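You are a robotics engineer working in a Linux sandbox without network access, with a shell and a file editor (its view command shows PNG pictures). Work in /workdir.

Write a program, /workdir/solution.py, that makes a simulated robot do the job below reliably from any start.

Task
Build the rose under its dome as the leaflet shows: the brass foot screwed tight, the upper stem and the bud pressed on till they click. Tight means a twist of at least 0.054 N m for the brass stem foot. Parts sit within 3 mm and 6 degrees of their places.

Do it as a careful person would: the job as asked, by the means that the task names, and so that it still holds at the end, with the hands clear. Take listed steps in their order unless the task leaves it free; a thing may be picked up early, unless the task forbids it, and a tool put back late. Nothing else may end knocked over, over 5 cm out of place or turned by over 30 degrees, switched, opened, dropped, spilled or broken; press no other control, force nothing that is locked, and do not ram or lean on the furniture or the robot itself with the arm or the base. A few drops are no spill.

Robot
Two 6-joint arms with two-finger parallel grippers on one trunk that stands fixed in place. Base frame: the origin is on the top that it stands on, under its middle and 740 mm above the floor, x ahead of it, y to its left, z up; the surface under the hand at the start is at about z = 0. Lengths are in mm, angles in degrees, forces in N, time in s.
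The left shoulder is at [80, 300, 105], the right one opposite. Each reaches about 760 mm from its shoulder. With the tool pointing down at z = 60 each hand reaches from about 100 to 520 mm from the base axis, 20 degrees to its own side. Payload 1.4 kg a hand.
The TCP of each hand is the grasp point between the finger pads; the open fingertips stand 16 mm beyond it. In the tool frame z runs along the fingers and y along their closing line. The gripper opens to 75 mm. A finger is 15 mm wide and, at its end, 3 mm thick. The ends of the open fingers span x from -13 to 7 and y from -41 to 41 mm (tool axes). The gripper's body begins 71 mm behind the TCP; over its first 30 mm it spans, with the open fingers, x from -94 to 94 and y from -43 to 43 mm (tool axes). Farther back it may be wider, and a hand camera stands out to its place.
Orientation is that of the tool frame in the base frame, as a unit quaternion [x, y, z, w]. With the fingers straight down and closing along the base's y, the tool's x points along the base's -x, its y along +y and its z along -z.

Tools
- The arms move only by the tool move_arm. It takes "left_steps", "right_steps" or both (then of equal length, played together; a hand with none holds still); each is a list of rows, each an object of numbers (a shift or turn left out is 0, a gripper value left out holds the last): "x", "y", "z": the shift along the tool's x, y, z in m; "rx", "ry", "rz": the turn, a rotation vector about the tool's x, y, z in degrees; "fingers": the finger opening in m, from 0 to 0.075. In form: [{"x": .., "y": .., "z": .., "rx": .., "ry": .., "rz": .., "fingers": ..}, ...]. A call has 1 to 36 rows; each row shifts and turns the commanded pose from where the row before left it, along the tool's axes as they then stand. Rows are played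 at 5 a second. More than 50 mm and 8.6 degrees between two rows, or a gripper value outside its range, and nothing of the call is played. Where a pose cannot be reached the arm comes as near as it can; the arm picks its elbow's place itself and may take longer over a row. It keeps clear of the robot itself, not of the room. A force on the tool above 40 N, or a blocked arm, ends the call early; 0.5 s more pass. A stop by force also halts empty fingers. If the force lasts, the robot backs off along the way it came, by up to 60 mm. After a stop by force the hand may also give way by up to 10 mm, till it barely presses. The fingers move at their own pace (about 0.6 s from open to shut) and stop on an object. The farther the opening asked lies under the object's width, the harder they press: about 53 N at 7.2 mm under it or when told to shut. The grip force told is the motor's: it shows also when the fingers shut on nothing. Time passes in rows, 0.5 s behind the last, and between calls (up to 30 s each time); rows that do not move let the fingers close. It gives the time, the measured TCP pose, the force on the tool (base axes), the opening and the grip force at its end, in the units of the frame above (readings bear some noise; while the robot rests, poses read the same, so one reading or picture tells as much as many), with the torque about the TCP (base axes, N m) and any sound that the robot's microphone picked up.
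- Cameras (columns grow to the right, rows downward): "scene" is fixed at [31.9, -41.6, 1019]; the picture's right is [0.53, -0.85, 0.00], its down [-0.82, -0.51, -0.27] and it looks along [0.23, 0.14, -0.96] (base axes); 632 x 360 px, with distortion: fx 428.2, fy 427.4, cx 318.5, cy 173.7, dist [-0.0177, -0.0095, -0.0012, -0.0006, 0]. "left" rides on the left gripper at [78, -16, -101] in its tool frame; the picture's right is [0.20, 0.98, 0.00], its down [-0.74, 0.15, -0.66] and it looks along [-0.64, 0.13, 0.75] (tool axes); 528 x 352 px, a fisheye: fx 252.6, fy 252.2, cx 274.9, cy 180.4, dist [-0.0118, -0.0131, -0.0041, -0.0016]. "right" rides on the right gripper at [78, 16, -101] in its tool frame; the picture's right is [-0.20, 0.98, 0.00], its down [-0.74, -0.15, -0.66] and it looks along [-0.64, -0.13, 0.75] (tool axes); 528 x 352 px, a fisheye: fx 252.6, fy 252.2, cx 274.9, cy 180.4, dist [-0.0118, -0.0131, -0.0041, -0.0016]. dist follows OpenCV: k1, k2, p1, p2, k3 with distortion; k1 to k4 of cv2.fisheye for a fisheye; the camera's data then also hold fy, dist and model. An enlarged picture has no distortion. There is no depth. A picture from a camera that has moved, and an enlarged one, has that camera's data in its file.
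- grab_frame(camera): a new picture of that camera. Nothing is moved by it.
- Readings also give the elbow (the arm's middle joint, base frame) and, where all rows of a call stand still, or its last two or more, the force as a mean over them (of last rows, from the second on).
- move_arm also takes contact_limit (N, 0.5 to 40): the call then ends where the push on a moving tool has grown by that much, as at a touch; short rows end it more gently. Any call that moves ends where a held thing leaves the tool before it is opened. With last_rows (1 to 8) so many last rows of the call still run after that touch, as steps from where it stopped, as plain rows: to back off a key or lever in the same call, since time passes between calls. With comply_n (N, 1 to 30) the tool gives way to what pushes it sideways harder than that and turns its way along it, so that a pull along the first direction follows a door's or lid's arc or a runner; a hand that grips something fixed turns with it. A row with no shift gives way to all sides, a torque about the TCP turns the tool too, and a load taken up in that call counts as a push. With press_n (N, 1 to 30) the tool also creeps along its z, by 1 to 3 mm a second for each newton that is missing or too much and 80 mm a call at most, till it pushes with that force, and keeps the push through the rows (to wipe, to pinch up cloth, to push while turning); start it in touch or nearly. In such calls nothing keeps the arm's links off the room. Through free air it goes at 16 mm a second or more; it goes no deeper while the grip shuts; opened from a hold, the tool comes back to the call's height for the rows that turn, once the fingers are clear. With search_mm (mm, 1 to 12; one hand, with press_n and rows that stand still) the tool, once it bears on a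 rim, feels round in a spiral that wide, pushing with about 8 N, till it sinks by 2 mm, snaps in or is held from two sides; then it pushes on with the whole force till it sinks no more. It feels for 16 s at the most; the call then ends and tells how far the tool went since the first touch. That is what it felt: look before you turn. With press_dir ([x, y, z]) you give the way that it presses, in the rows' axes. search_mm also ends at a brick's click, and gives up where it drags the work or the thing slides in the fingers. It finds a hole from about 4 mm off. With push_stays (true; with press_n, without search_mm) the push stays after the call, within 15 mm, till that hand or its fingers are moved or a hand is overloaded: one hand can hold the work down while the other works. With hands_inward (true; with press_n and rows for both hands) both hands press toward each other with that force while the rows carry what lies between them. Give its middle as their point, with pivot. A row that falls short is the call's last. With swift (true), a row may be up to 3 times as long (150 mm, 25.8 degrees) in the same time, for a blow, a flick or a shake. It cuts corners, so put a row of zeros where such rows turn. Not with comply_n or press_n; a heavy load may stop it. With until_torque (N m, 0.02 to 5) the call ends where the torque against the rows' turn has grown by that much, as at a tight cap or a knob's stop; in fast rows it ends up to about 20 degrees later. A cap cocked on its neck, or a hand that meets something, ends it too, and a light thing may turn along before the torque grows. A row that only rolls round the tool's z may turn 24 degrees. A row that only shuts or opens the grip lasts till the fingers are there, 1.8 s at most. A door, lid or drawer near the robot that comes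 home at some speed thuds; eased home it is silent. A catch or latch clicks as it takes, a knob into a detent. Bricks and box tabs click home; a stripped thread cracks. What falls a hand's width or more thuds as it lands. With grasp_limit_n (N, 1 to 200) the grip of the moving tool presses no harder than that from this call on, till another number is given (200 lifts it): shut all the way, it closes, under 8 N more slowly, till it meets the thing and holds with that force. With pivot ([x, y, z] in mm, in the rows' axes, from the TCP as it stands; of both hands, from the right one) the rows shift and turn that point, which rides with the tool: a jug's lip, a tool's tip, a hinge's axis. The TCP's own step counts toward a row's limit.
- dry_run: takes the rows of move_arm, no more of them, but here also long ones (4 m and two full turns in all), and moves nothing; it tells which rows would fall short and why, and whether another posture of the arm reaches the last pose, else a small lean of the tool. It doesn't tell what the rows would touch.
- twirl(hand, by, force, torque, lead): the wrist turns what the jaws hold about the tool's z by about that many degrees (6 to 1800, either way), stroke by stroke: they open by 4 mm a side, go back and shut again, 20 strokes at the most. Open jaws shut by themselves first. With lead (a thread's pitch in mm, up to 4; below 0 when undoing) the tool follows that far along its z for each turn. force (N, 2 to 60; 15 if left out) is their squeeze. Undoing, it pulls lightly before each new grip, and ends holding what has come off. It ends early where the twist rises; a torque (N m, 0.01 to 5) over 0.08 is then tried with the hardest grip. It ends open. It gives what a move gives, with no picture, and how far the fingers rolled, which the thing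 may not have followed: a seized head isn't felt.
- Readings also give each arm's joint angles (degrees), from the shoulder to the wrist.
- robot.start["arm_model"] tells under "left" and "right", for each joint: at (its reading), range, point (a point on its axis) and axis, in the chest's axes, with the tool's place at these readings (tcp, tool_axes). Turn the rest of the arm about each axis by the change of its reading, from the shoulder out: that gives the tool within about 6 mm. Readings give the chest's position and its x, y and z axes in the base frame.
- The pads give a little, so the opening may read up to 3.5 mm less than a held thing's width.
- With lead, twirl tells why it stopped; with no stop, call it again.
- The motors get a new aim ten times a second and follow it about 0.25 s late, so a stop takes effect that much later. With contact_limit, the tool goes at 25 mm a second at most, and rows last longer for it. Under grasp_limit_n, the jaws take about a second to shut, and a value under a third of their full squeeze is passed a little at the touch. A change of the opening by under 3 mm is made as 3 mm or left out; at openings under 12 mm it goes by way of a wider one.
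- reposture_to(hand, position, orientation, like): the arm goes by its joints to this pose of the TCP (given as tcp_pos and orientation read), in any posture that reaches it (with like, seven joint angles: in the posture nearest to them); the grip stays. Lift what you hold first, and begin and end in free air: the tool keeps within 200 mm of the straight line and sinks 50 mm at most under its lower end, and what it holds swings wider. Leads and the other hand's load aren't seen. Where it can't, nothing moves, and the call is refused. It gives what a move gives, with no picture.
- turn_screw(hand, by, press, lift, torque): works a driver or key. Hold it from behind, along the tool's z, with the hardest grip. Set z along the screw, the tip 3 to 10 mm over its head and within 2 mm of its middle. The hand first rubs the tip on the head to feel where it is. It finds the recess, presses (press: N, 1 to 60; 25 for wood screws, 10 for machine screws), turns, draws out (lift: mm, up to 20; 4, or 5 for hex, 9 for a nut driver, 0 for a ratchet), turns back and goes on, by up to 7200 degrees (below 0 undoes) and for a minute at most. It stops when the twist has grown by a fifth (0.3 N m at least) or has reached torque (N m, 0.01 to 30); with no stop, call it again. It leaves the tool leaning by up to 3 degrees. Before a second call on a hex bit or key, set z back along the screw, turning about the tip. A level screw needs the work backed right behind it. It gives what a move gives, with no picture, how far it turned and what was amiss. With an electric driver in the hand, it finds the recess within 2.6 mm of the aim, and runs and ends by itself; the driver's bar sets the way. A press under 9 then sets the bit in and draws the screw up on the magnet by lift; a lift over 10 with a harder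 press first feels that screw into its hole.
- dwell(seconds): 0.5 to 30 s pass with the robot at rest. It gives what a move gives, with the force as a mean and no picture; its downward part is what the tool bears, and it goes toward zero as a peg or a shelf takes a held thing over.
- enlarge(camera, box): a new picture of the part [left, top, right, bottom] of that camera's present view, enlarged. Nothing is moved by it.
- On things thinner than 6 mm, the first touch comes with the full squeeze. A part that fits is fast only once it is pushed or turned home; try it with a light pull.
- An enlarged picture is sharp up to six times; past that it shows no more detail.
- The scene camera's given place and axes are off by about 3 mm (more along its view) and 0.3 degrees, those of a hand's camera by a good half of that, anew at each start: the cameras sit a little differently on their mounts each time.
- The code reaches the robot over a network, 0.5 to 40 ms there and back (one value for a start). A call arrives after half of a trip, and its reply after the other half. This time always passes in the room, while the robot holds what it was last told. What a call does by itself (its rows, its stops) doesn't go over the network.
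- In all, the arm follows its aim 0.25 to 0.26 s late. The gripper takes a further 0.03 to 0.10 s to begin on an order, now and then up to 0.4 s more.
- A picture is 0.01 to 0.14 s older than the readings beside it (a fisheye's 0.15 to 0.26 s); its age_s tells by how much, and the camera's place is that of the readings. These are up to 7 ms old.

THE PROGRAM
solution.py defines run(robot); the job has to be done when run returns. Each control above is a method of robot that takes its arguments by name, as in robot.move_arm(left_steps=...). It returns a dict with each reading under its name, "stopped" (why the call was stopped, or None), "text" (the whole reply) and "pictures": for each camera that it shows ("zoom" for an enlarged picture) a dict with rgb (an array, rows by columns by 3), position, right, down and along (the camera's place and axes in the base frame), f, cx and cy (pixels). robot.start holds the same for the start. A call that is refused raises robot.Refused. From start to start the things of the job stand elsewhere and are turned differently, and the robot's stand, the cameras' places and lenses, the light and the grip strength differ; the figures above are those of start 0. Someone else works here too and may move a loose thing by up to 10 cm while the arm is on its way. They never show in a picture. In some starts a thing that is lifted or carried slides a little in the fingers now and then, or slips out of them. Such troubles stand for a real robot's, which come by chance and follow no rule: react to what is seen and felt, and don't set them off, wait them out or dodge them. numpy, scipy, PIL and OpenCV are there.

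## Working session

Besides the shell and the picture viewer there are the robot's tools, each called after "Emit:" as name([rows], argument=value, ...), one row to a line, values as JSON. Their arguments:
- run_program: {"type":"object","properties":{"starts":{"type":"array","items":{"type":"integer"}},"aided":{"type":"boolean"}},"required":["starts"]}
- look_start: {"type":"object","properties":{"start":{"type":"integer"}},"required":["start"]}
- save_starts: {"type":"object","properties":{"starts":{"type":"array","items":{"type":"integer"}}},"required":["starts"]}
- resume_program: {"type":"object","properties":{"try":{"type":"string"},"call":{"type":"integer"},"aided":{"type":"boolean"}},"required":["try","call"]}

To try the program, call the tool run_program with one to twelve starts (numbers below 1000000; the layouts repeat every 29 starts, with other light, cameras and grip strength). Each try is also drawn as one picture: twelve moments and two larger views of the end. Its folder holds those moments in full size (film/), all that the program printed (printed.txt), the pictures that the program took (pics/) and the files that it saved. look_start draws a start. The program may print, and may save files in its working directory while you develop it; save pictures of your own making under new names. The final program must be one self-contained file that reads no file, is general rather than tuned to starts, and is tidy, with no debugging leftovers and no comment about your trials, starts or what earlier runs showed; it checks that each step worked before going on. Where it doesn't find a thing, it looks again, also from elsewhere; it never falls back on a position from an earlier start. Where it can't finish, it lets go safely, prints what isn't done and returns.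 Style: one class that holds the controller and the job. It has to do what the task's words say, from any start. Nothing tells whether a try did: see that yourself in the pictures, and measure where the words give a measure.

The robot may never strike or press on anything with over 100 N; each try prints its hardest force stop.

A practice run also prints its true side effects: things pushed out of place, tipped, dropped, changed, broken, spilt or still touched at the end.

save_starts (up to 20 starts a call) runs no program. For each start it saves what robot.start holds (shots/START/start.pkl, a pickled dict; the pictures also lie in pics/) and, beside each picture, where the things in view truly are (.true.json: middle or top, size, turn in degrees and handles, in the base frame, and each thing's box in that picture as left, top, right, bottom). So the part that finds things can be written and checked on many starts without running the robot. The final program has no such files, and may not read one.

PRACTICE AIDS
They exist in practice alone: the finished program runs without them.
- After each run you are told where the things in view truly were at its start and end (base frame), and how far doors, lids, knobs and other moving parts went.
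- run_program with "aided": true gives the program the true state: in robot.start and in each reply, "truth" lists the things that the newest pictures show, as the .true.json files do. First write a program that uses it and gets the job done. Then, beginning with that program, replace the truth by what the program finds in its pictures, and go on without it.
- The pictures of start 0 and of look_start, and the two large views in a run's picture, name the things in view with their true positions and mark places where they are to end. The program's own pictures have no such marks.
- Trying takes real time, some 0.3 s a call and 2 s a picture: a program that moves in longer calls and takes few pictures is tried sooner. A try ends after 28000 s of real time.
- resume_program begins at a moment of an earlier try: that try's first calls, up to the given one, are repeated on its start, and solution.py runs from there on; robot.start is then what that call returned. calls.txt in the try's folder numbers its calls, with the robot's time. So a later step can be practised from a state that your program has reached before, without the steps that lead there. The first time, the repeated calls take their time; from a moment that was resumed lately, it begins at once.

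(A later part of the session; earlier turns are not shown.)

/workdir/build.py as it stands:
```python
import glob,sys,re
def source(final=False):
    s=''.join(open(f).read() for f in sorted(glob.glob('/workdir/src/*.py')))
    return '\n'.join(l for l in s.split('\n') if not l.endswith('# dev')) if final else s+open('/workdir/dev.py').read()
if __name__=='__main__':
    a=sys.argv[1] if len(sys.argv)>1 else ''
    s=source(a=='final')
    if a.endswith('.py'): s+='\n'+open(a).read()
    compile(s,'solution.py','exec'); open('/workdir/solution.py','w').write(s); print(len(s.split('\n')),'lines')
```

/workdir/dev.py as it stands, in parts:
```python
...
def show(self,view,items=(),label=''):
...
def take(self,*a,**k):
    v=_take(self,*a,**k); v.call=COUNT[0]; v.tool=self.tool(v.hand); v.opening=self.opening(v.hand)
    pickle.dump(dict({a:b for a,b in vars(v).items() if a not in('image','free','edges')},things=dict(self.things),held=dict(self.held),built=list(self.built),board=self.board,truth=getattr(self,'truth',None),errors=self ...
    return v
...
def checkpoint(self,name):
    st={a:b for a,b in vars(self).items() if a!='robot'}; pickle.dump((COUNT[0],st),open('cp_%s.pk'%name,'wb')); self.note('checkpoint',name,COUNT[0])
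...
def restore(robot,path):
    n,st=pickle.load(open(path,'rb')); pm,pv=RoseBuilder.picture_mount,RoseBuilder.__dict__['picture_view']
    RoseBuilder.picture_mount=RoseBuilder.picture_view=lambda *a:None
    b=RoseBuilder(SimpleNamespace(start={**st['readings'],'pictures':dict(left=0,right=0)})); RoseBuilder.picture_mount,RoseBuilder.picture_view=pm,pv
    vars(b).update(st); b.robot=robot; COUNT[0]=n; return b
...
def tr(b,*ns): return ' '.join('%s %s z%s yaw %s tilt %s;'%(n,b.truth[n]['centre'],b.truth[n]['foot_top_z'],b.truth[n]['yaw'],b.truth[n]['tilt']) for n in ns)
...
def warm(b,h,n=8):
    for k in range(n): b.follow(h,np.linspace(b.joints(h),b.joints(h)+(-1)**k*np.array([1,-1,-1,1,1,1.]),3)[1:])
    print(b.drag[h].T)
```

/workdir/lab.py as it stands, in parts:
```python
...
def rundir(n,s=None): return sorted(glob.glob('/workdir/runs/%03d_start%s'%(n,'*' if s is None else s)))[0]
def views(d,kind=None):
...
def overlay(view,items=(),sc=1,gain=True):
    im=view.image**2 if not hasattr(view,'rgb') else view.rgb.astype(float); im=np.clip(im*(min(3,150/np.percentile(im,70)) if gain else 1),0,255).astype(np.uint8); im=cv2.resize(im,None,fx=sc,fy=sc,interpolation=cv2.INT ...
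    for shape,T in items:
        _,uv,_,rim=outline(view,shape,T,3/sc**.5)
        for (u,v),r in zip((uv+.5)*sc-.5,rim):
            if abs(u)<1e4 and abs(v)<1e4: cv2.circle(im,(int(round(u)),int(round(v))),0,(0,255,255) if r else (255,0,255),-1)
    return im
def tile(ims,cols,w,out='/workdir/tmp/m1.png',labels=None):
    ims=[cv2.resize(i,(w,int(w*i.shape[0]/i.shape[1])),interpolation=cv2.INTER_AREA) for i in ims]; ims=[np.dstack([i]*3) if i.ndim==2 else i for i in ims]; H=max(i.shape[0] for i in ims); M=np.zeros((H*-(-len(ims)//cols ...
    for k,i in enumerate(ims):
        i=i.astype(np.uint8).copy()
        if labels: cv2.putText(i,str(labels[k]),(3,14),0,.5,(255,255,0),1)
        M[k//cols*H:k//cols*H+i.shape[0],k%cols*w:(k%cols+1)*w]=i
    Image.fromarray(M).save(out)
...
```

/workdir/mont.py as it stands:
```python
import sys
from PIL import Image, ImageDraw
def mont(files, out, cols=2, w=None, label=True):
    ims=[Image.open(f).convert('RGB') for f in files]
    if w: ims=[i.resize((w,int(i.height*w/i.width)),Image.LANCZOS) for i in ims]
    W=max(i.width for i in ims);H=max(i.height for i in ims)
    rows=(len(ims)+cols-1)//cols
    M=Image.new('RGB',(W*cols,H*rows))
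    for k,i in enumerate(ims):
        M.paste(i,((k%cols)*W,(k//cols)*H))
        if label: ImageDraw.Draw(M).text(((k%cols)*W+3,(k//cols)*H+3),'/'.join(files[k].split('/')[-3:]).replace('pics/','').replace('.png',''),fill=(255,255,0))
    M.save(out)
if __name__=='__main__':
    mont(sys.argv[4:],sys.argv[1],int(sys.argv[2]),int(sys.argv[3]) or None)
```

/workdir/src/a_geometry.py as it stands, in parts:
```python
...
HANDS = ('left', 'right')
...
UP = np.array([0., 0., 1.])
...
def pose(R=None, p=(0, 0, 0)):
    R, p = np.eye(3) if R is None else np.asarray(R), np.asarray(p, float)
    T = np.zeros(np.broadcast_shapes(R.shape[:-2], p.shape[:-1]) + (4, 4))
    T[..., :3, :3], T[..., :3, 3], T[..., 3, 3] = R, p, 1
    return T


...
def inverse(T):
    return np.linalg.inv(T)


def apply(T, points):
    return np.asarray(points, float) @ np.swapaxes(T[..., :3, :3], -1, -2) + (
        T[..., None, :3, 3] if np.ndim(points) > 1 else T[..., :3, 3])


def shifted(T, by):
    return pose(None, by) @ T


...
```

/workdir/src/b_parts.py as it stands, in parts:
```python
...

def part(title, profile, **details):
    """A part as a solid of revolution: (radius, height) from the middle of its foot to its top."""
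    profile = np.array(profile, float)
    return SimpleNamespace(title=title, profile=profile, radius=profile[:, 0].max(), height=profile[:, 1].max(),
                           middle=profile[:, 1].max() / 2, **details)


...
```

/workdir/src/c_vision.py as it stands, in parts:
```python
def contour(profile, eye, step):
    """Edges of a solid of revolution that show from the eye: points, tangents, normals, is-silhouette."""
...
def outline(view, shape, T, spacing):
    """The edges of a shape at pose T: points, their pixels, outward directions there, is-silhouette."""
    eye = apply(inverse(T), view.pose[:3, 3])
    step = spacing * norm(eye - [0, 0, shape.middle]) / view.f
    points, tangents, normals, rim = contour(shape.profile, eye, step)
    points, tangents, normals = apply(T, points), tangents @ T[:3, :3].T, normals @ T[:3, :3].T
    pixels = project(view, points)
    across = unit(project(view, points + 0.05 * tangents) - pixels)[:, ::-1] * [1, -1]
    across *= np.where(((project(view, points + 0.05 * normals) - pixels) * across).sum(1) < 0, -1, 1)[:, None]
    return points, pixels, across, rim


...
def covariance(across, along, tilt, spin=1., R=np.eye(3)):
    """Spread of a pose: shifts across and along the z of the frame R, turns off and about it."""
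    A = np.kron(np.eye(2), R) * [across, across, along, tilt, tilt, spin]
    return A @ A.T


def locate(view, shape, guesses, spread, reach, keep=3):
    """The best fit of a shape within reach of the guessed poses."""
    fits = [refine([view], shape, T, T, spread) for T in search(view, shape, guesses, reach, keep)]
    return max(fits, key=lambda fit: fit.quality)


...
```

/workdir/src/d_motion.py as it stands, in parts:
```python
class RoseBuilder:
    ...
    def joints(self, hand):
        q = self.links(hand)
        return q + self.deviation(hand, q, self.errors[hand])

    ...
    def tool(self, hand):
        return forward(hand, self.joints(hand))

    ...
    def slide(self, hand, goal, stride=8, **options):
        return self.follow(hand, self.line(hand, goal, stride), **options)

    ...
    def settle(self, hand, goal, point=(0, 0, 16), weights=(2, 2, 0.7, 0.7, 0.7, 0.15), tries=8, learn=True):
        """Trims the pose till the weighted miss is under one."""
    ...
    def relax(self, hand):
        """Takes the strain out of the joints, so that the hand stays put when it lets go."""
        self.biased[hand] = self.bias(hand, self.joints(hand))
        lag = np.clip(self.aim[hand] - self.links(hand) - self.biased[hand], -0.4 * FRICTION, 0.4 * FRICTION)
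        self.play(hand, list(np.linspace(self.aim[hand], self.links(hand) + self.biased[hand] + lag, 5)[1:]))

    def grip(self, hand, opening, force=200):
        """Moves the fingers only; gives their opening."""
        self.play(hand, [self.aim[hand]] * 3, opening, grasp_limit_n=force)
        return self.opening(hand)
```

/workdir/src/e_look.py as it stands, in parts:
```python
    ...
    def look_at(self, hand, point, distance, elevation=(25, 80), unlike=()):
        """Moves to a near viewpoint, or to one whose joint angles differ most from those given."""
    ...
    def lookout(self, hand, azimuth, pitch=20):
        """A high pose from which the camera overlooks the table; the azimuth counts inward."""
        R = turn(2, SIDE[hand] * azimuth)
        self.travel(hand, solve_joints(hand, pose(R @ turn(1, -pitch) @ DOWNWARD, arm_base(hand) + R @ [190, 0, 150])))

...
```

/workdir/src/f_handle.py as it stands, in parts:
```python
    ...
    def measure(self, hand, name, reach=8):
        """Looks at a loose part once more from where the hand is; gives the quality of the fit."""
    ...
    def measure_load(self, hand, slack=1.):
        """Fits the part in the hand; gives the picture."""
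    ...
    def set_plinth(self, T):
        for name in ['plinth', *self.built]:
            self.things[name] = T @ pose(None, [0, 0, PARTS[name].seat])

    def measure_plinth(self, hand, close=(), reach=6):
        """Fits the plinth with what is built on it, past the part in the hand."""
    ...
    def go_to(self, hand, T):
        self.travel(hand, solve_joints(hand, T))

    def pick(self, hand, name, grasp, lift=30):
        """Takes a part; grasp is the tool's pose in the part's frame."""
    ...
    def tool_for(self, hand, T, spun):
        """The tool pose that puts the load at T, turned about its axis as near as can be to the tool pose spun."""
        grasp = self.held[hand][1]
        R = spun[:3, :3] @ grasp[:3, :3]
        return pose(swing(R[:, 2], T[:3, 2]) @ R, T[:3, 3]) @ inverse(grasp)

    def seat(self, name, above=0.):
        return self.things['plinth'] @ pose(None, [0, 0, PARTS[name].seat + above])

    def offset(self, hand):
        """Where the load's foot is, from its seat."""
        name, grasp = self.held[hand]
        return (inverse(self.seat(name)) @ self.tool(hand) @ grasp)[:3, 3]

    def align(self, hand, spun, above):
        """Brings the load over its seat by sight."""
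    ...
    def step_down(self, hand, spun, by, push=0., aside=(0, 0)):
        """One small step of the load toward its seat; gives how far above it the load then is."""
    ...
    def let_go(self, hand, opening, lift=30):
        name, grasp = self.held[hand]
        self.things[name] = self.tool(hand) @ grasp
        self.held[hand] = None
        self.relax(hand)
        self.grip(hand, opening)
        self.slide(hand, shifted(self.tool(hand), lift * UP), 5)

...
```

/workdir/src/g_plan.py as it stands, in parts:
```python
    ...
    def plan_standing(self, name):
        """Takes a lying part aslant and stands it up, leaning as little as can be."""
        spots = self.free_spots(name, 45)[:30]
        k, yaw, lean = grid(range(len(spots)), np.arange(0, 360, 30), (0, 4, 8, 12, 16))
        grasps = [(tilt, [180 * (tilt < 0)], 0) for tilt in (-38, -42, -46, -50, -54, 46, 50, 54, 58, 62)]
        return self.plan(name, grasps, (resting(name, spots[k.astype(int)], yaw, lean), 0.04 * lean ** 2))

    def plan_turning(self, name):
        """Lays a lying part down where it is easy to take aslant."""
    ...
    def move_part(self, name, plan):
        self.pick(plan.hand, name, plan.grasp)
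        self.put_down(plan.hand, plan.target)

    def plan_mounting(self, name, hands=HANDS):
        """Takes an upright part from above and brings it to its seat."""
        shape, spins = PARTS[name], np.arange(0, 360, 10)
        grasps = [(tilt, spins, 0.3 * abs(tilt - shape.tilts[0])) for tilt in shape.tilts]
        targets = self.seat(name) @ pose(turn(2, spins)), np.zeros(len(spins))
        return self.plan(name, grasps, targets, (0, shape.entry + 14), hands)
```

```bash
cd /workdir; grep checkpoint runs/031_start9/dev.log; cat > x9.py <<'E'
def lower(b,h,spun,till=.8):
        z=b.offset(h)[2]; st=0
        for k in range(26):
            a=np.radians(137.5*st); aside=(st>1)*min(.3*st,1.2)*np.array([np.cos(a),np.sin(a)])
            last,z=z,b.step_down(h,spun,min(2.5,z-till+1),push=min(st,2),aside=aside)
            if z<till: break
            st=0 if last-z>.7 else st+1
def run(robot):
    b=restore(robot,'/workdir/runs/031_start9/cp_leafover.pk'); n='leaf'; h='left'
    try:
        spun=b.tool(h)
        lower(b,h,spun,5)
        b.held[h]=None; b.relax(h); b.grip(h,19,8); b.slide(h,shifted(b.tool(h),8*UP),2); b.grip(h,30);  b.slide(h,shifted(b.tool(h),25*UP),5); b.things[n]=b.seat(n)
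        b.measure(h,n,3); print((inverse(b.seat(n))@b.things[n])[:3,3],tr(b,n,'plinth')); b.built.append(n); b.set_plinth(b.things['plinth']); b.checkpoint('leaf')
        n='stem'
        p=b.plan_standing(n)
        if not p: p=b.plan_turning(n); b.move_part(n,p); b.measure(p.hand,n); b.checkpoint('turned'); p=b.plan_standing(n)
        b.lookout(HANDS[p.hand=='left'],0,30); warm(b,p.hand) if p.hand=='right' else 0
        b.move_part(n,p); b.things[n]=pose(None,p.target[:3,3]*[1,1,0]+9*UP); b.measure(p.hand,n); print(tr(b,n)); b.checkpoint('stood')
    except Exception: traceback.print_exc(file=sys.stdout)
E
python build.py x9.py
```

```text
354   896 checkpoint leafover 354
1333 lines
```

Emit:
resume_program(try="031_start9", call=354, aided=true)

```text
start 9: the program ran to its end; ended at 1005 s after 46 calls; force stops 0; side effects: none; picture: runs/032_start9/film.png
truly, at the start (base frame, mm): round plinth middle [310.0, 50.0, 32.0], turned -90.0 degrees; moss ring middle [269.0, 157.0, 15.0], turned -178.0 degrees; leaf trio middle [240.0, 292.0, 16.0], turned -165.0 degrees; petal cup middle [416.0, 207.0, 23.0], turned 75.0 degrees; clear dome middle [412.0, -85.0, 100.0], turned -90.0 degrees; brass stem foot middle [292.0, -71.0, 16.0], turned 132.0 degrees; upper stem middle [234.0, -138.0, 17.0], turned -164.0 degrees; inner bud middle [334.0, 282.0, 29.0], turned -89.0 degrees; rose dome board middle [340.0, 50.0, 9.0], turned -90.0 degrees; rose dome leaflet middle [607.0, 55.0, 133.0], turned -91.0 degrees; kraft stock box middle [688.0, 404.0, 23.0], turned -88.0 degrees; kraft stock box middle [688.0, 496.0, 23.0], turned -94.0 degrees; kraft stock box middle [688.0, 588.0, 23.0], turned -87.0 degrees
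truly, at the end (base frame, mm): round plinth middle [311.0, 49.0, 32.0], turned -91.0 degrees; moss ring middle [310.0, 50.0, 38.0], turned 169.0 degrees; leaf trio middle [308.0, 57.0, 88.0], turned 114.0 degrees; petal cup middle [416.0, 207.0, 23.0], turned 75.0 degrees; clear dome middle [412.0, -85.0, 100.0], turned -90.0 degrees; brass stem foot middle [311.0, 49.0, 73.0], turned 101.0 degrees; upper stem middle [313.0, -227.0, 31.0], turned -166.0 degrees; inner bud middle [334.0, 282.0, 29.0], turned -89.0 degrees; rose dome board middle [340.0, 50.0, 9.0], turned -90.0 degrees; rose dome leaflet middle [607.0, 55.0, 133.0], turned -91.0 degrees
355   898   down leaf push 0 [-0.41 -0.02 22.52] ft [3.5, -3.4, 2.0] w 13.40
356   901   down leaf push 0 [-0.28 -0.42 21.51] ft [3.4, -3.3, 1.6] w 13.40
357   903   down leaf push 0 [-0.55 -0.15 18.54] ft [0.0, -0.5, 2.6] w 13.40
358   906   down leaf push 0 [-0.35  0.79 16.5 ] ft [4.1, -3.0, 1.4] w 13.40
359   908   down leaf push 0 [-0.54  0.53 14.07] ft [0.6, 1.2, -0.1] w 13.40
360   911   down leaf push 0 [ 0.12 -0.26 11.28] ft [-1.5, 1.0, -0.4] w 13.40
361   914   down leaf push 0 [-0.89  0.49  9.12] ft [3.1, -3.5, 1.7] w 13.40
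362   916   down leaf push 0 [-0.92  0.07  5.58] ft [0.4, 0.2, 1.1] w 13.40
363   919   down leaf push 0 [-0.62  0.43  2.96] ft [-0.2, -0.2, 0.9] w 13.40
[-0.83  0.24  1.36] leaf [308.0, 57.0, 88.0] z[81.0, 95.0] yaw 114.0 tilt 0; plinth [311.0, 49.0, 32.0] z[9.0, 54.0] yaw -91.0 tilt 0;
369   929 plan stem ('right', np.float64(8.6), 'tilt 62 pick 12.7 place 16.6 pen 2.6', array([ 315.  , -225.  ,    9.97]), array([0.14, 0.  , 0.99]))
[[ 0.54  0.56  0.89  1.13  1.3   0.96]
 [ 0.    0.15 -0.02 -0.    0.    0.  ]
 [ 0.   -0.07 -0.03 -0.    0.    0.  ]
 [ 0.02 -0.01 -0.05 -0.04 -0.02  0.01]]
388   978 gripped stem 15.70 25.40 miss [0.32 0.38 0.01]
396   999 down stem [ 1.49 -0.29 -0.05] [-0.2, -0.3, 2.1]
stem [313.0, -227.0, 31.0] z[9.0, 53.0] yaw -166.0 tilt 0;
```

```bash
cd /workdir; grep checkpoint runs/032_start9/dev.log; cat > xl.py <<'E'
def lower(b,h,spun,till=.8,stop=9):
        z=b.offset(h)[2]; st=0
        for k in range(26):
            a=np.radians(137.5*st); aside=(st>1)*min(.3*st,1.2)*np.array([np.cos(a),np.sin(a)])
            last,z=z,b.step_down(h,spun,min(2.5,z-till+1),push=min(st,2),aside=aside)
            if z<till or st>=stop: break
            st=0 if last-z>.7 else st+1
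E
cat xl.py > x9.py; cat >> x9.py <<'E'
def run(robot):
    b=restore(robot,'/workdir/runs/032_start9/cp_stood.pk'); n='stem'
    try:
        b.things[n]=pose(None,b.things[n][:3,3])
        p=b.plan_mounting(n); h=p.hand
        b.pick(h,n,p.grasp); b.go_to(h,b.tool_for(h,b.seat(n,24),p.tool)); b.align(h,p.tool,14); b.checkpoint('over')
        lower(b,h,p.tool,.5,2); print(tr(b,n)); b.checkpoint('onpin')
        for push in (4,8,12,16,20,25,30):
            b.step_down(h,p.tool,.3,push=push); b.take(h); print(tr(b,n,'plinth'),b.joints(h))
        b.relax(h)
        b.measure_plinth(h,[b.measure_load(h,.5)]); print(b.offset(h))
        b.let_go(h,32); b.measure(h,n,3); print((inverse(b.seat(n))@b.things[n])[:3,3],tr(b,n,'plinth')); b.built.append(n); b.set_plinth(b.things['plinth']); b.checkpoint('stem')
    except Exception: traceback.print_exc(file=sys.stdout)
E
python build.py x9.py
```

```text
369   929 checkpoint leaf 369
400  1005 checkpoint stood 400
1333 lines
```

Emit:
resume_program(try="032_start9", call=400, aided=true)

```text
start 9: the program ran to its end; ended at 1122 s after 65 calls; force stops 0; side effects: none; picture: runs/033_start9/film.png
truly, at the start (base frame, mm): round plinth middle [310.0, 50.0, 32.0], turned -90.0 degrees; moss ring middle [269.0, 157.0, 15.0], turned -178.0 degrees; leaf trio middle [240.0, 292.0, 16.0], turned -165.0 degrees; petal cup middle [416.0, 207.0, 23.0], turned 75.0 degrees; clear dome middle [412.0, -85.0, 100.0], turned -90.0 degrees; brass stem foot middle [292.0, -71.0, 16.0], turned 132.0 degrees; upper stem middle [234.0, -138.0, 17.0], turned -164.0 degrees; inner bud middle [334.0, 282.0, 29.0], turned -89.0 degrees; rose dome board middle [340.0, 50.0, 9.0], turned -90.0 degrees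; rose dome leaflet middle [607.0, 55.0, 133.0], turned -91.0 degrees; kraft stock box middle [688.0, 404.0, 23.0], turned -88.0 degrees; kraft stock box middle [688.0, 496.0, 23.0], turned -94.0 degrees; kraft stock box middle [688.0, 588.0, 23.0], turned -87.0 degrees
truly, at the end (base frame, mm): round plinth middle [311.0, 49.0, 32.0], turned -91.0 degrees; moss ring middle [310.0, 50.0, 38.0], turned 169.0 degrees; leaf trio middle [308.0, 57.0, 88.0], turned 114.0 degrees; petal cup middle [416.0, 207.0, 23.0], turned 75.0 degrees; clear dome middle [412.0, -85.0, 100.0], turned -90.0 degrees; brass stem foot middle [311.0, 49.0, 73.0], turned 101.0 degrees; upper stem middle [311.0, 49.0, 114.0], turned -136.0 degrees; inner bud middle [334.0, 282.0, 29.0], turned -89.0 degrees; rose dome board middle [340.0, 50.0, 9.0], turned -90.0 degrees; rose dome leaflet middle [607.0, 55.0, 133.0], turned -91.0 degrees
.16
428  1062 offset stem [ 0.5   0.66 13.69] 0.31
433  1069 offset stem [-0.85  0.13 14.09] 0.87
437  1080   down stem push 0 [-0.11  0.01  9.8 ] ft [0.1, -0.7, -0.3] w 16.00
438  1082   down stem push 0 [-0.12 -0.07  4.69] ft [-1.7, -0.8, 0.9] w 16.00
439  1085   down stem push 0 [-0.22 -0.75  4.35] ft [2.1, 2.7, 0.4] w 16.00
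440  1087   down stem push 1 [-0.36  0.07  0.92] ft [0.1, 0.5, 3.4] w 16.00
441  1090   down stem push 0 [-0.16  0.04  0.96] ft [-0.1, -0.9, 3.3] w 16.00
442  1092   down stem push 1 [-0.35  0.28  0.84] ft [-2.5, 0.0, 4.8] w 16.00
443  1095   down stem push 2 [-0.04 -0.03  0.77] ft [0.1, 1.0, 6.3] w 16.00
stem [311.0, 49.0, 115.0] z[93.0, 137.0] yaw -134.0 tilt 0;
444  1097   down stem push 4 [-0.15  0.45  0.47] ft [-2.4, -2.2, 4.3] w 16.00
stem [311.0, 49.0, 115.0] z[93.0, 137.0] yaw -135.0 tilt 1; plinth [311.0, 49.0, 32.0] z[9.0, 54.0] yaw -91.0 tilt 0; [54.02 30.35 65.13 67.44 90.42  3.38]
446  1100   down stem push 8 [-0.71  0.99  0.05] ft [-2.3, -2.7, 8.8] w 16.00
stem [311.0, 49.0, 115.0] z[93.0, 137.0] yaw -133.0 tilt 0; plinth [311.0, 49.0, 32.0] z[9.0, 54.0] yaw -91.0 tilt 0; [54.1  30.39 65.17 67.35 89.73  0.85]
448  1103   down stem push 12 [-0.91  0.35 -0.72] ft [0.5, -0.3, 14.1] w 16.00
stem [311.0, 49.0, 115.0] z[93.0, 137.0] yaw -136.0 tilt 1; plinth [311.0, 49.0, 32.0] z[9.0, 54.0] yaw -91.0 tilt 0; [54.12 30.44 65.24 67.45 90.73  4.35]
450  1105   down stem push 16 [-1.02 -0.53 -1.3 ] ft [-2.5, -2.4, 16.9] w 16.00
stem [311.0, 49.0, 115.0] z[92.0, 137.0] yaw -139.0 tilt 1; plinth [311.0, 49.0, 32.0] z[9.0, 54.0] yaw -91.0 tilt 0; [54.05 30.5  65.26 67.64 91.26  6.56]
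452  1108   down stem push 20 [-1.31  0.2  -2.06] ft [-2.5, -0.8, 22.2] w 16.00
stem [311.0, 49.0, 115.0] z[92.0, 137.0] yaw -137.0 tilt 1; plinth [311.0, 49.0, 32.0] z[9.0, 54.0] yaw -91.0 tilt 0; [54.14 30.56 65.33 67.44 90.73  4.45]
454  1110   down stem push 25 [-2.89 -1.4  -8.51] ft [-2.0, -1.3, 22.1] w 16.00
stem [311.0, 49.0, 114.0] z[92.0, 136.0] yaw -136.0 tilt 1; plinth [311.0, 49.0, 32.0] z[9.0, 54.0] yaw -91.0 tilt 0; [54.15 31.22 65.69 67.53 90.39  3.49]
456  1113   down stem push 30 [-3.07 -2.67 -9.43] ft [0.2, 2.6, 27.4] w 16.00
stem [311.0, 49.0, 114.0] z[91.0, 136.0] yaw -136.0 tilt 1; plinth [311.0, 49.0, 32.0] z[9.0, 54.0] yaw -91.0 tilt 0; [54.13 29.42 68.77 65.14 90.64  3.98]
[ 0.2   0.33 -0.12]
[-1.18  1.21 -0.52] stem [311.0, 49.0, 114.0] z[92.0, 136.0] yaw -136.0 tilt 0; plinth [311.0, 49.0, 32.0] z[9.0, 54.0] yaw -91.0 tilt 0;
```

```bash
cd /workdir; grep -E "TEXT|load|checkpoint" runs/033_start9/dev.log | cut -c1-250; python mont.py tmp/m1.png 4 400 $(ls runs/033_start9/v0*.jpg | tail -8)
```

```text
412  1031 load stem 0.73 [ 7.   -0.04 34.58] [-0.3   0.   -0.95] shift [-0.9   0.07  0.03]
415  1042 load stem 0.78 [ 7.08  0.08 34.31] [-0.3  -0.   -0.96] shift [ 0.07  0.12 -0.27]
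422  1054 load stem 0.79 [ 7.05  0.05 34.38] [-0.3   0.   -0.96] shift [-0.02 -0.03  0.07]
427  1062 load stem 0.78 [ 7.06  0.06 34.37] [-0.3  -0.   -0.96] shift [ 0.01  0.01 -0.01]
432  1069 load stem 0.78 [ 7.05  0.06 34.38] [-0.3  -0.   -0.96] shift [-0.01 -0.    0.01]
436  1077 checkpoint over 436
443  1095 checkpoint onpin 443
454  1110 TEXT move_arm heard: snap
460  1115 load stem 0.74 [ 7.31  0.09 34.01] [-0.31 -0.   -0.95] shift [ 0.26  0.03 -0.37]
465  1122 checkpoint stem 465
```

View /workdir/tmp/m1.png

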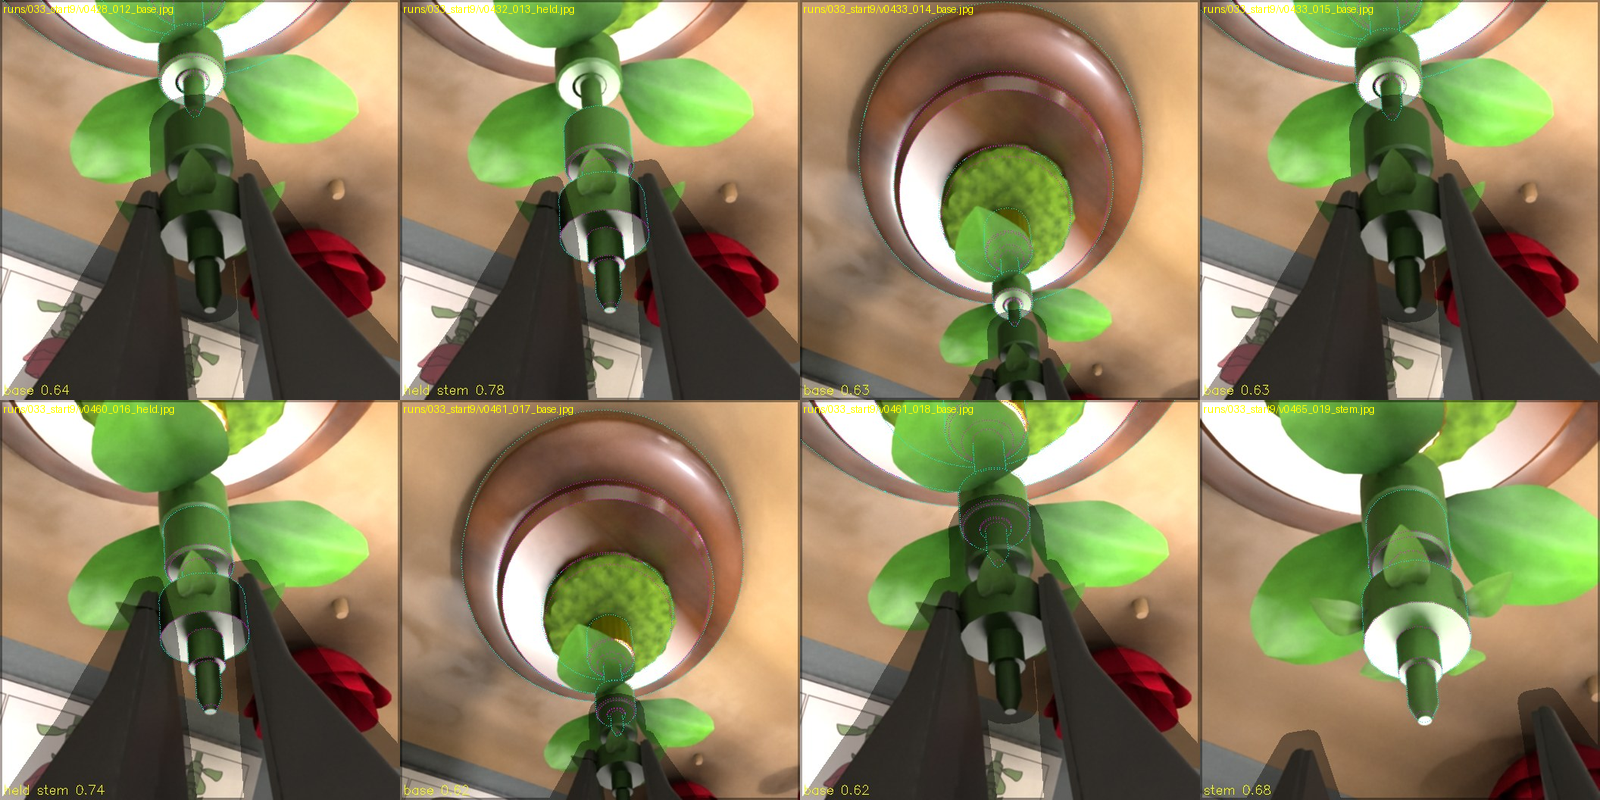

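```bash
cd /workdir
cat xl.py > x9.py; cat >> x9.py <<'E'
HUB=part('hub',[(3.7,0),(7,0),(7,5.8),(3.7,5.8),(3.7,0)])
def hub(b,h,T,reach=6):
    v=b.take(h,apply(T,[0,0,5]),22); f=locate(v,HUB,[T],covariance(reach,1.5,1),reach); b.show(v,[(HUB,f.pose)],'hub %.2f'%f.quality); print('hub',f.quality,f.pose[:3,3]); return f.pose
def run(robot):
    b=restore(robot,'/workdir/runs/033_start9/cp_stem.pk'); n='cup'
    try:
        b.lookout('right',0,30)
        p=b.plan_mounting(n); h=p.hand; G=p.grasp
        b.grip(h,75); b.look_at(h,apply(b.things[n],[0,0,10]),(140,170),(58,80)); b.measure(h,n); b.things[n]=hub(b,h,pose(None,b.things[n][:3,3])); T=b.things[n]=pose(None,b.things[n][:3,3])
        b.go_to(h,shifted(T@G,35*UP)); b.measure(h,n); hub(b,h,T); b.things[n]=T
        b.slide(h,shifted(T@G,10*UP),5); b.settle(h,T@G,weights=(1.2,1.2,1,.5,.5,.15)); b.measure(h,n); hub(b,h,T); b.things[n]=T
        w=b.grip(h,0,6); print('w',w,b.readings[h+'_gripper_force'],tr(b,n)); b.measure(h,n); hub(b,h,T); b.things[n]=T
        b.held[h]=n,inverse(b.tool(h))@b.things.pop(n); print(b.held[h][1])
        b.slide(h,shifted(b.tool(h),30*UP),5); b.measure_load(h); print(b.held[h][1],tr(b,n)); hub(b,h,b.tool(h)@b.held[h][1]); b.checkpoint('cupheld')
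    except Exception: traceback.print_exc(file=sys.stdout)
E
python build.py x9.py
```

```text
1335 lines
```

Emit:
resume_program(try="033_start9", call=465, aided=true)

```text
start 9: the program ran to its end; ended at 1157 s after 20 calls; force stops 0; side effects: dm petals is still touched; picture: runs/034_start9/film.png
truly, at the start (base frame, mm): round plinth middle [310.0, 50.0, 32.0], turned -90.0 degrees; moss ring middle [269.0, 157.0, 15.0], turned -178.0 degrees; leaf trio middle [240.0, 292.0, 16.0], turned -165.0 degrees; petal cup middle [416.0, 207.0, 23.0], turned 75.0 degrees; clear dome middle [412.0, -85.0, 100.0], turned -90.0 degrees; brass stem foot middle [292.0, -71.0, 16.0], turned 132.0 degrees; upper stem middle [234.0, -138.0, 17.0], turned -164.0 degrees; inner bud middle [334.0, 282.0, 29.0], turned -89.0 degrees; rose dome board middle [340.0, 50.0, 9.0], turned -90.0 degrees; rose dome leaflet middle [607.0, 55.0, 133.0], turned -91.0 degrees; kraft stock box middle [688.0, 404.0, 23.0], turned -88.0 degrees; kraft stock box middle [688.0, 496.0, 23.0], turned -94.0 degrees; kraft stock box middle [688.0, 588.0, 23.0], turned -87.0 degrees
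truly, at the end (base frame, mm): round plinth middle [311.0, 49.0, 32.0], turned -91.0 degrees; moss ring middle [310.0, 50.0, 38.0], turned 169.0 degrees; leaf trio middle [308.0, 57.0, 88.0], turned 114.0 degrees; petal cup middle [416.0, 207.0, 53.0], turned 74.0 degrees; clear dome middle [412.0, -85.0, 100.0], turned -90.0 degrees; brass stem foot middle [311.0, 49.0, 73.0], turned 101.0 degrees; upper stem middle [311.0, 49.0, 114.0], turned -136.0 degrees; inner bud middle [334.0, 282.0, 29.0], turned -89.0 degrees; rose dome board middle [340.0, 50.0, 9.0], turned -90.0 degrees; rose dome leaflet middle [607.0, 55.0, 133.0], turned -91.0 degrees; kraft stock box middle [688.0, 404.0, 23.0], turned -88.0 degrees; kraft stock box middle [688.0, 496.0, 23.0], turned -94.0 degrees
466  1129 plan cup ('left', np.float64(8.5), 'tilt 18 pick 29.4 place 29.0 pen 0.0', array([314.24,  52.28, 119.5 ]), array([ 0.  , -0.01,  1.  ]))
hub 0.5519527054035955 [418.81 213.43   6.66]
hub 0.5170836184813293 [419.74 212.85   6.11]
hub 0.31633912705911127 [421.33 212.34   5.36]
w 57.7 8.5 cup [416.0, 207.0, 23.0] z[9.0, 36.0] yaw 74.0 tilt 0;
hub 0.29748291157001 [421.91 212.79   4.88]
[[-0.94  0.17 -0.31  8.33]
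 [ 0.17  0.98  0.    0.18]
 [ 0.31 -0.05 -0.95 29.57]
 [ 0.    0.    0.    1.  ]]
[[-0.93  0.17 -0.33  7.88]
 [ 0.17  0.98  0.03 -1.18]
 [ 0.33 -0.03 -0.94 28.58]
 [ 0.    0.    0.    1.  ]] cup [416.0, 207.0, 53.0] z[40.0, 67.0] yaw 74.0 tilt 0;
hub 0.3067893153586461 [422.52 212.61  35.41]
```

```bash
cd /workdir; grep -E "TEXT|load|checkpoint|measure" runs/034_start9/dev.log | cut -c1-250; python mont.py tmp/m1.png 4 400 $(ls runs/034_start9/v0*.jpg)
```

```text
469  1136 measure cup 0.32 [418.11 212.51  11.51] [0.01 0.02 1.  ] shift [2.11 5.51 2.51]
472  1140 measure cup 0.34 [419.19 212.9    6.63] [ 0.02 -0.02  1.  ] shift [ 0.39 -0.52 -0.03]
477  1149 measure cup 0.33 [421.62 214.54  15.23] [-0.   -0.04  1.  ] shift [2.81 1.11 8.57]
481  1152 measure cup 0.31 [422.13 217.82  14.9 ] [-0.01 -0.    1.  ] shift [3.32 4.39 8.24]
484  1156 load cup 0.25 [ 7.88 -1.18 28.58] [-0.33  0.03 -0.94] shift [-0.44 -1.36 -0.99]
485  1156 checkpoint cupheld 485
```

View /workdir/tmp/m1.png

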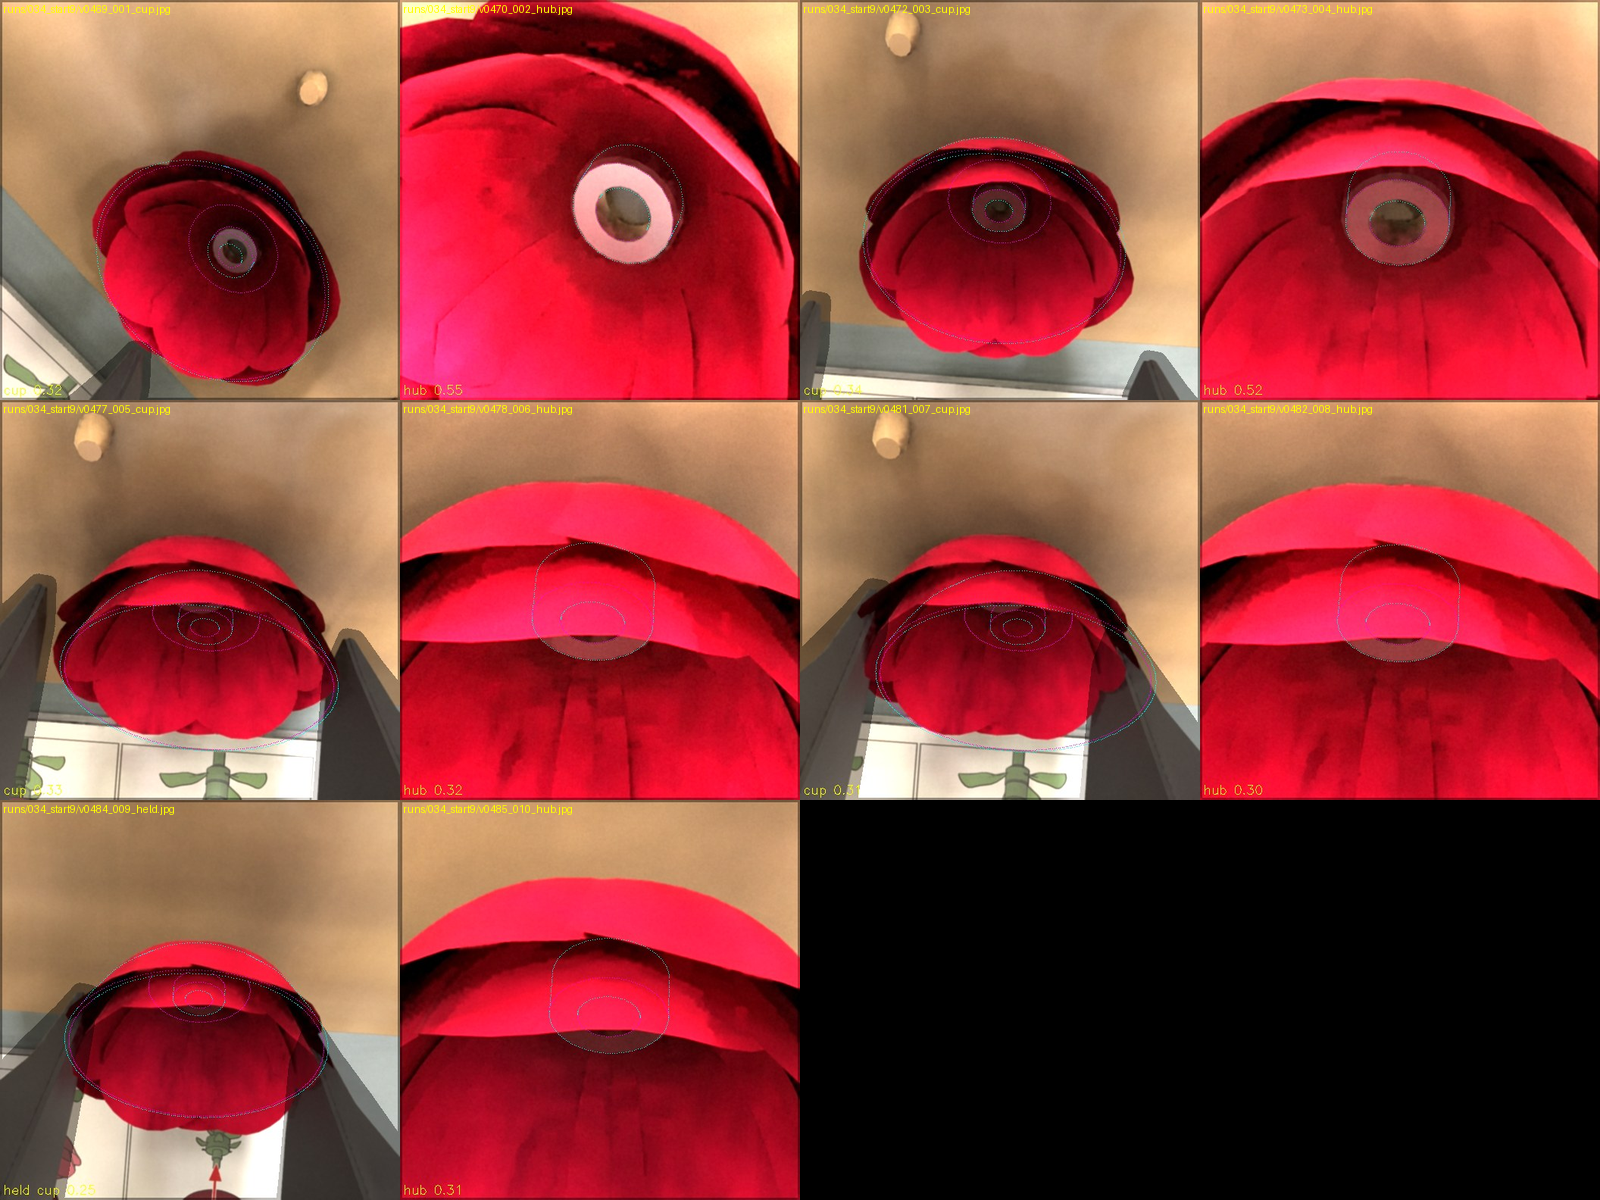

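```bash
cd /workdir; python - <<'E'
p='/workdir/src/c_vision.py'; s=open(p).read()
s=s.replace("""    points, tangents, normals, rim = contour(shape.profile, eye, step)
""","""    edges = contour(shape.profile, eye, step)
    points, tangents, normals, rim = [a[edges[0][:, 2] <= shape.regular] for a in edges]
""")
open(p,'w').write(s)
p='/workdir/src/b_parts.py'; s=open(p).read()
s=s.replace("def part(title, profile, **details):","def part(title, profile, regular=999, **details):")
s=s.replace("""    \"\"\"A part as a solid of revolution: (radius, height) from the middle of its foot to its top.\"\"\"""","""    \"\"\"A part as a solid of revolution: (radius, height) from the middle of its foot to its top.

    Above the height called regular its outline is too ragged to be fitted.\"\"\"""")
s=s.replace("middle=profile[:, 1].max() / 2, **details)","middle=profile[:, 1].max() / 2, regular=regular, **details)")
open(p,'w').write(s)
E
cat > t6.py <<'E'
exec(open('/workdir/lab.py').read())
V=views(rundir(34),'zoom')
CUP=part('cup',[(3.7,0),(9,0),(13,1.3),(16.8,3),(19.5,4.8),(22,7),(24.6,9.8),(26.9,13),(28.8,16.4),(30.4,20),(32,24),(24,27),(22,17),(13.8,6),(7,3),(7,5.8),(3.7,5.8),(3.7,0)],regular=17)
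CUP=part('cup',[(3.7,0),(9,0),(13,1.3),(16.8,3),(19.5,4.8),(22,7),(24.6,9.8),(26.9,13),(28.8,16.4),(30.4,20),(32,24),(24,27),(22,17.1),(7,2.9),(7,5.8),(3.7,5.8),(3.7,0)],regular=17)
ims=[]
for mode in (0,1):
  for v in [V[i] for i in (0,2,4,6,8)]:
    if mode: 
        lin=v.image**2+3; v.image=(12*lin/lin.sum(2,keepdims=True)).astype(np.float32); v.edges=None; v.rgb=v.image*20
    T=pose(None,[420,212.5,7 if v.call<484 else 36]); f=locate(v,CUP,[T],covariance(4,3,1),6)
    print(mode,v.call,'%.2f'%f.quality,f.pose[:3,3],f.pose[:3,2],np.sqrt(np.diag(f.spread)),'tool',(inverse(v.tool)@f.pose)[:3,3]); ims.append(overlay(v,[(CUP,f.pose)]))
tile(ims,5,400)
E
python t6.py
```

```text
0 469 0.77 [418.59 213.32   7.  ] [-0.01 -0.    1.  ] [0.47 0.23 0.92 0.86 0.84 1.  ] tool [ 22.74 -17.95  61.54]
0 472 0.65 [418.48 212.85   7.46] [0.02 0.   1.  ] [0.63 0.05 0.83 0.24 0.4  1.  ] tool [20.14 -0.27 62.  ]
0 477 0.55 [418.73 212.39   7.33] [-0. -0.  1.] [1.01 0.08 0.93 0.29 0.57 1.  ] tool [ 8.08 -0.98 29.12]
0 481 0.57 [419.02 212.82   7.19] [-0.  0.  1.] [1.03 0.09 0.95 0.3  0.58 1.  ] tool [ 7.86 -0.38 29.17]
0 484 0.57 [420.99 212.57  36.51] [-0.01  0.01  1.  ] [0.95 0.09 0.87 0.31 0.54 1.  ] tool [ 6.93 -0.21 30.73]
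1 469 0.72 [418.07 213.08   7.99] [-0.01 -0.    1.  ] [0.46 0.23 0.91 0.87 0.85 1.  ] tool [ 23.13 -17.94  60.47]
1 472 0.57 [418.13 212.9    7.9 ] [ 0.02 -0.    1.  ] [0.67 0.05 0.87 0.26 0.42 1.  ] tool [20.35 -0.28 61.48]
1 477 0.50 [418.21 212.37   7.75] [ 0. -0.  1.] [1.04 0.09 0.96 0.31 0.58 1.  ] tool [ 8.43 -1.09 28.57]
1 481 0.53 [418.36 212.84   7.74] [ 0. -0.  1.] [1.05 0.09 0.97 0.31 0.59 1.  ] tool [ 8.3  -0.47 28.44]
1 484 0.55 [421.16 212.59  36.36] [-0.01  0.01  1.  ] [0.95 0.1  0.88 0.33 0.55 1.  ] tool [ 6.82 -0.16 30.92]
```

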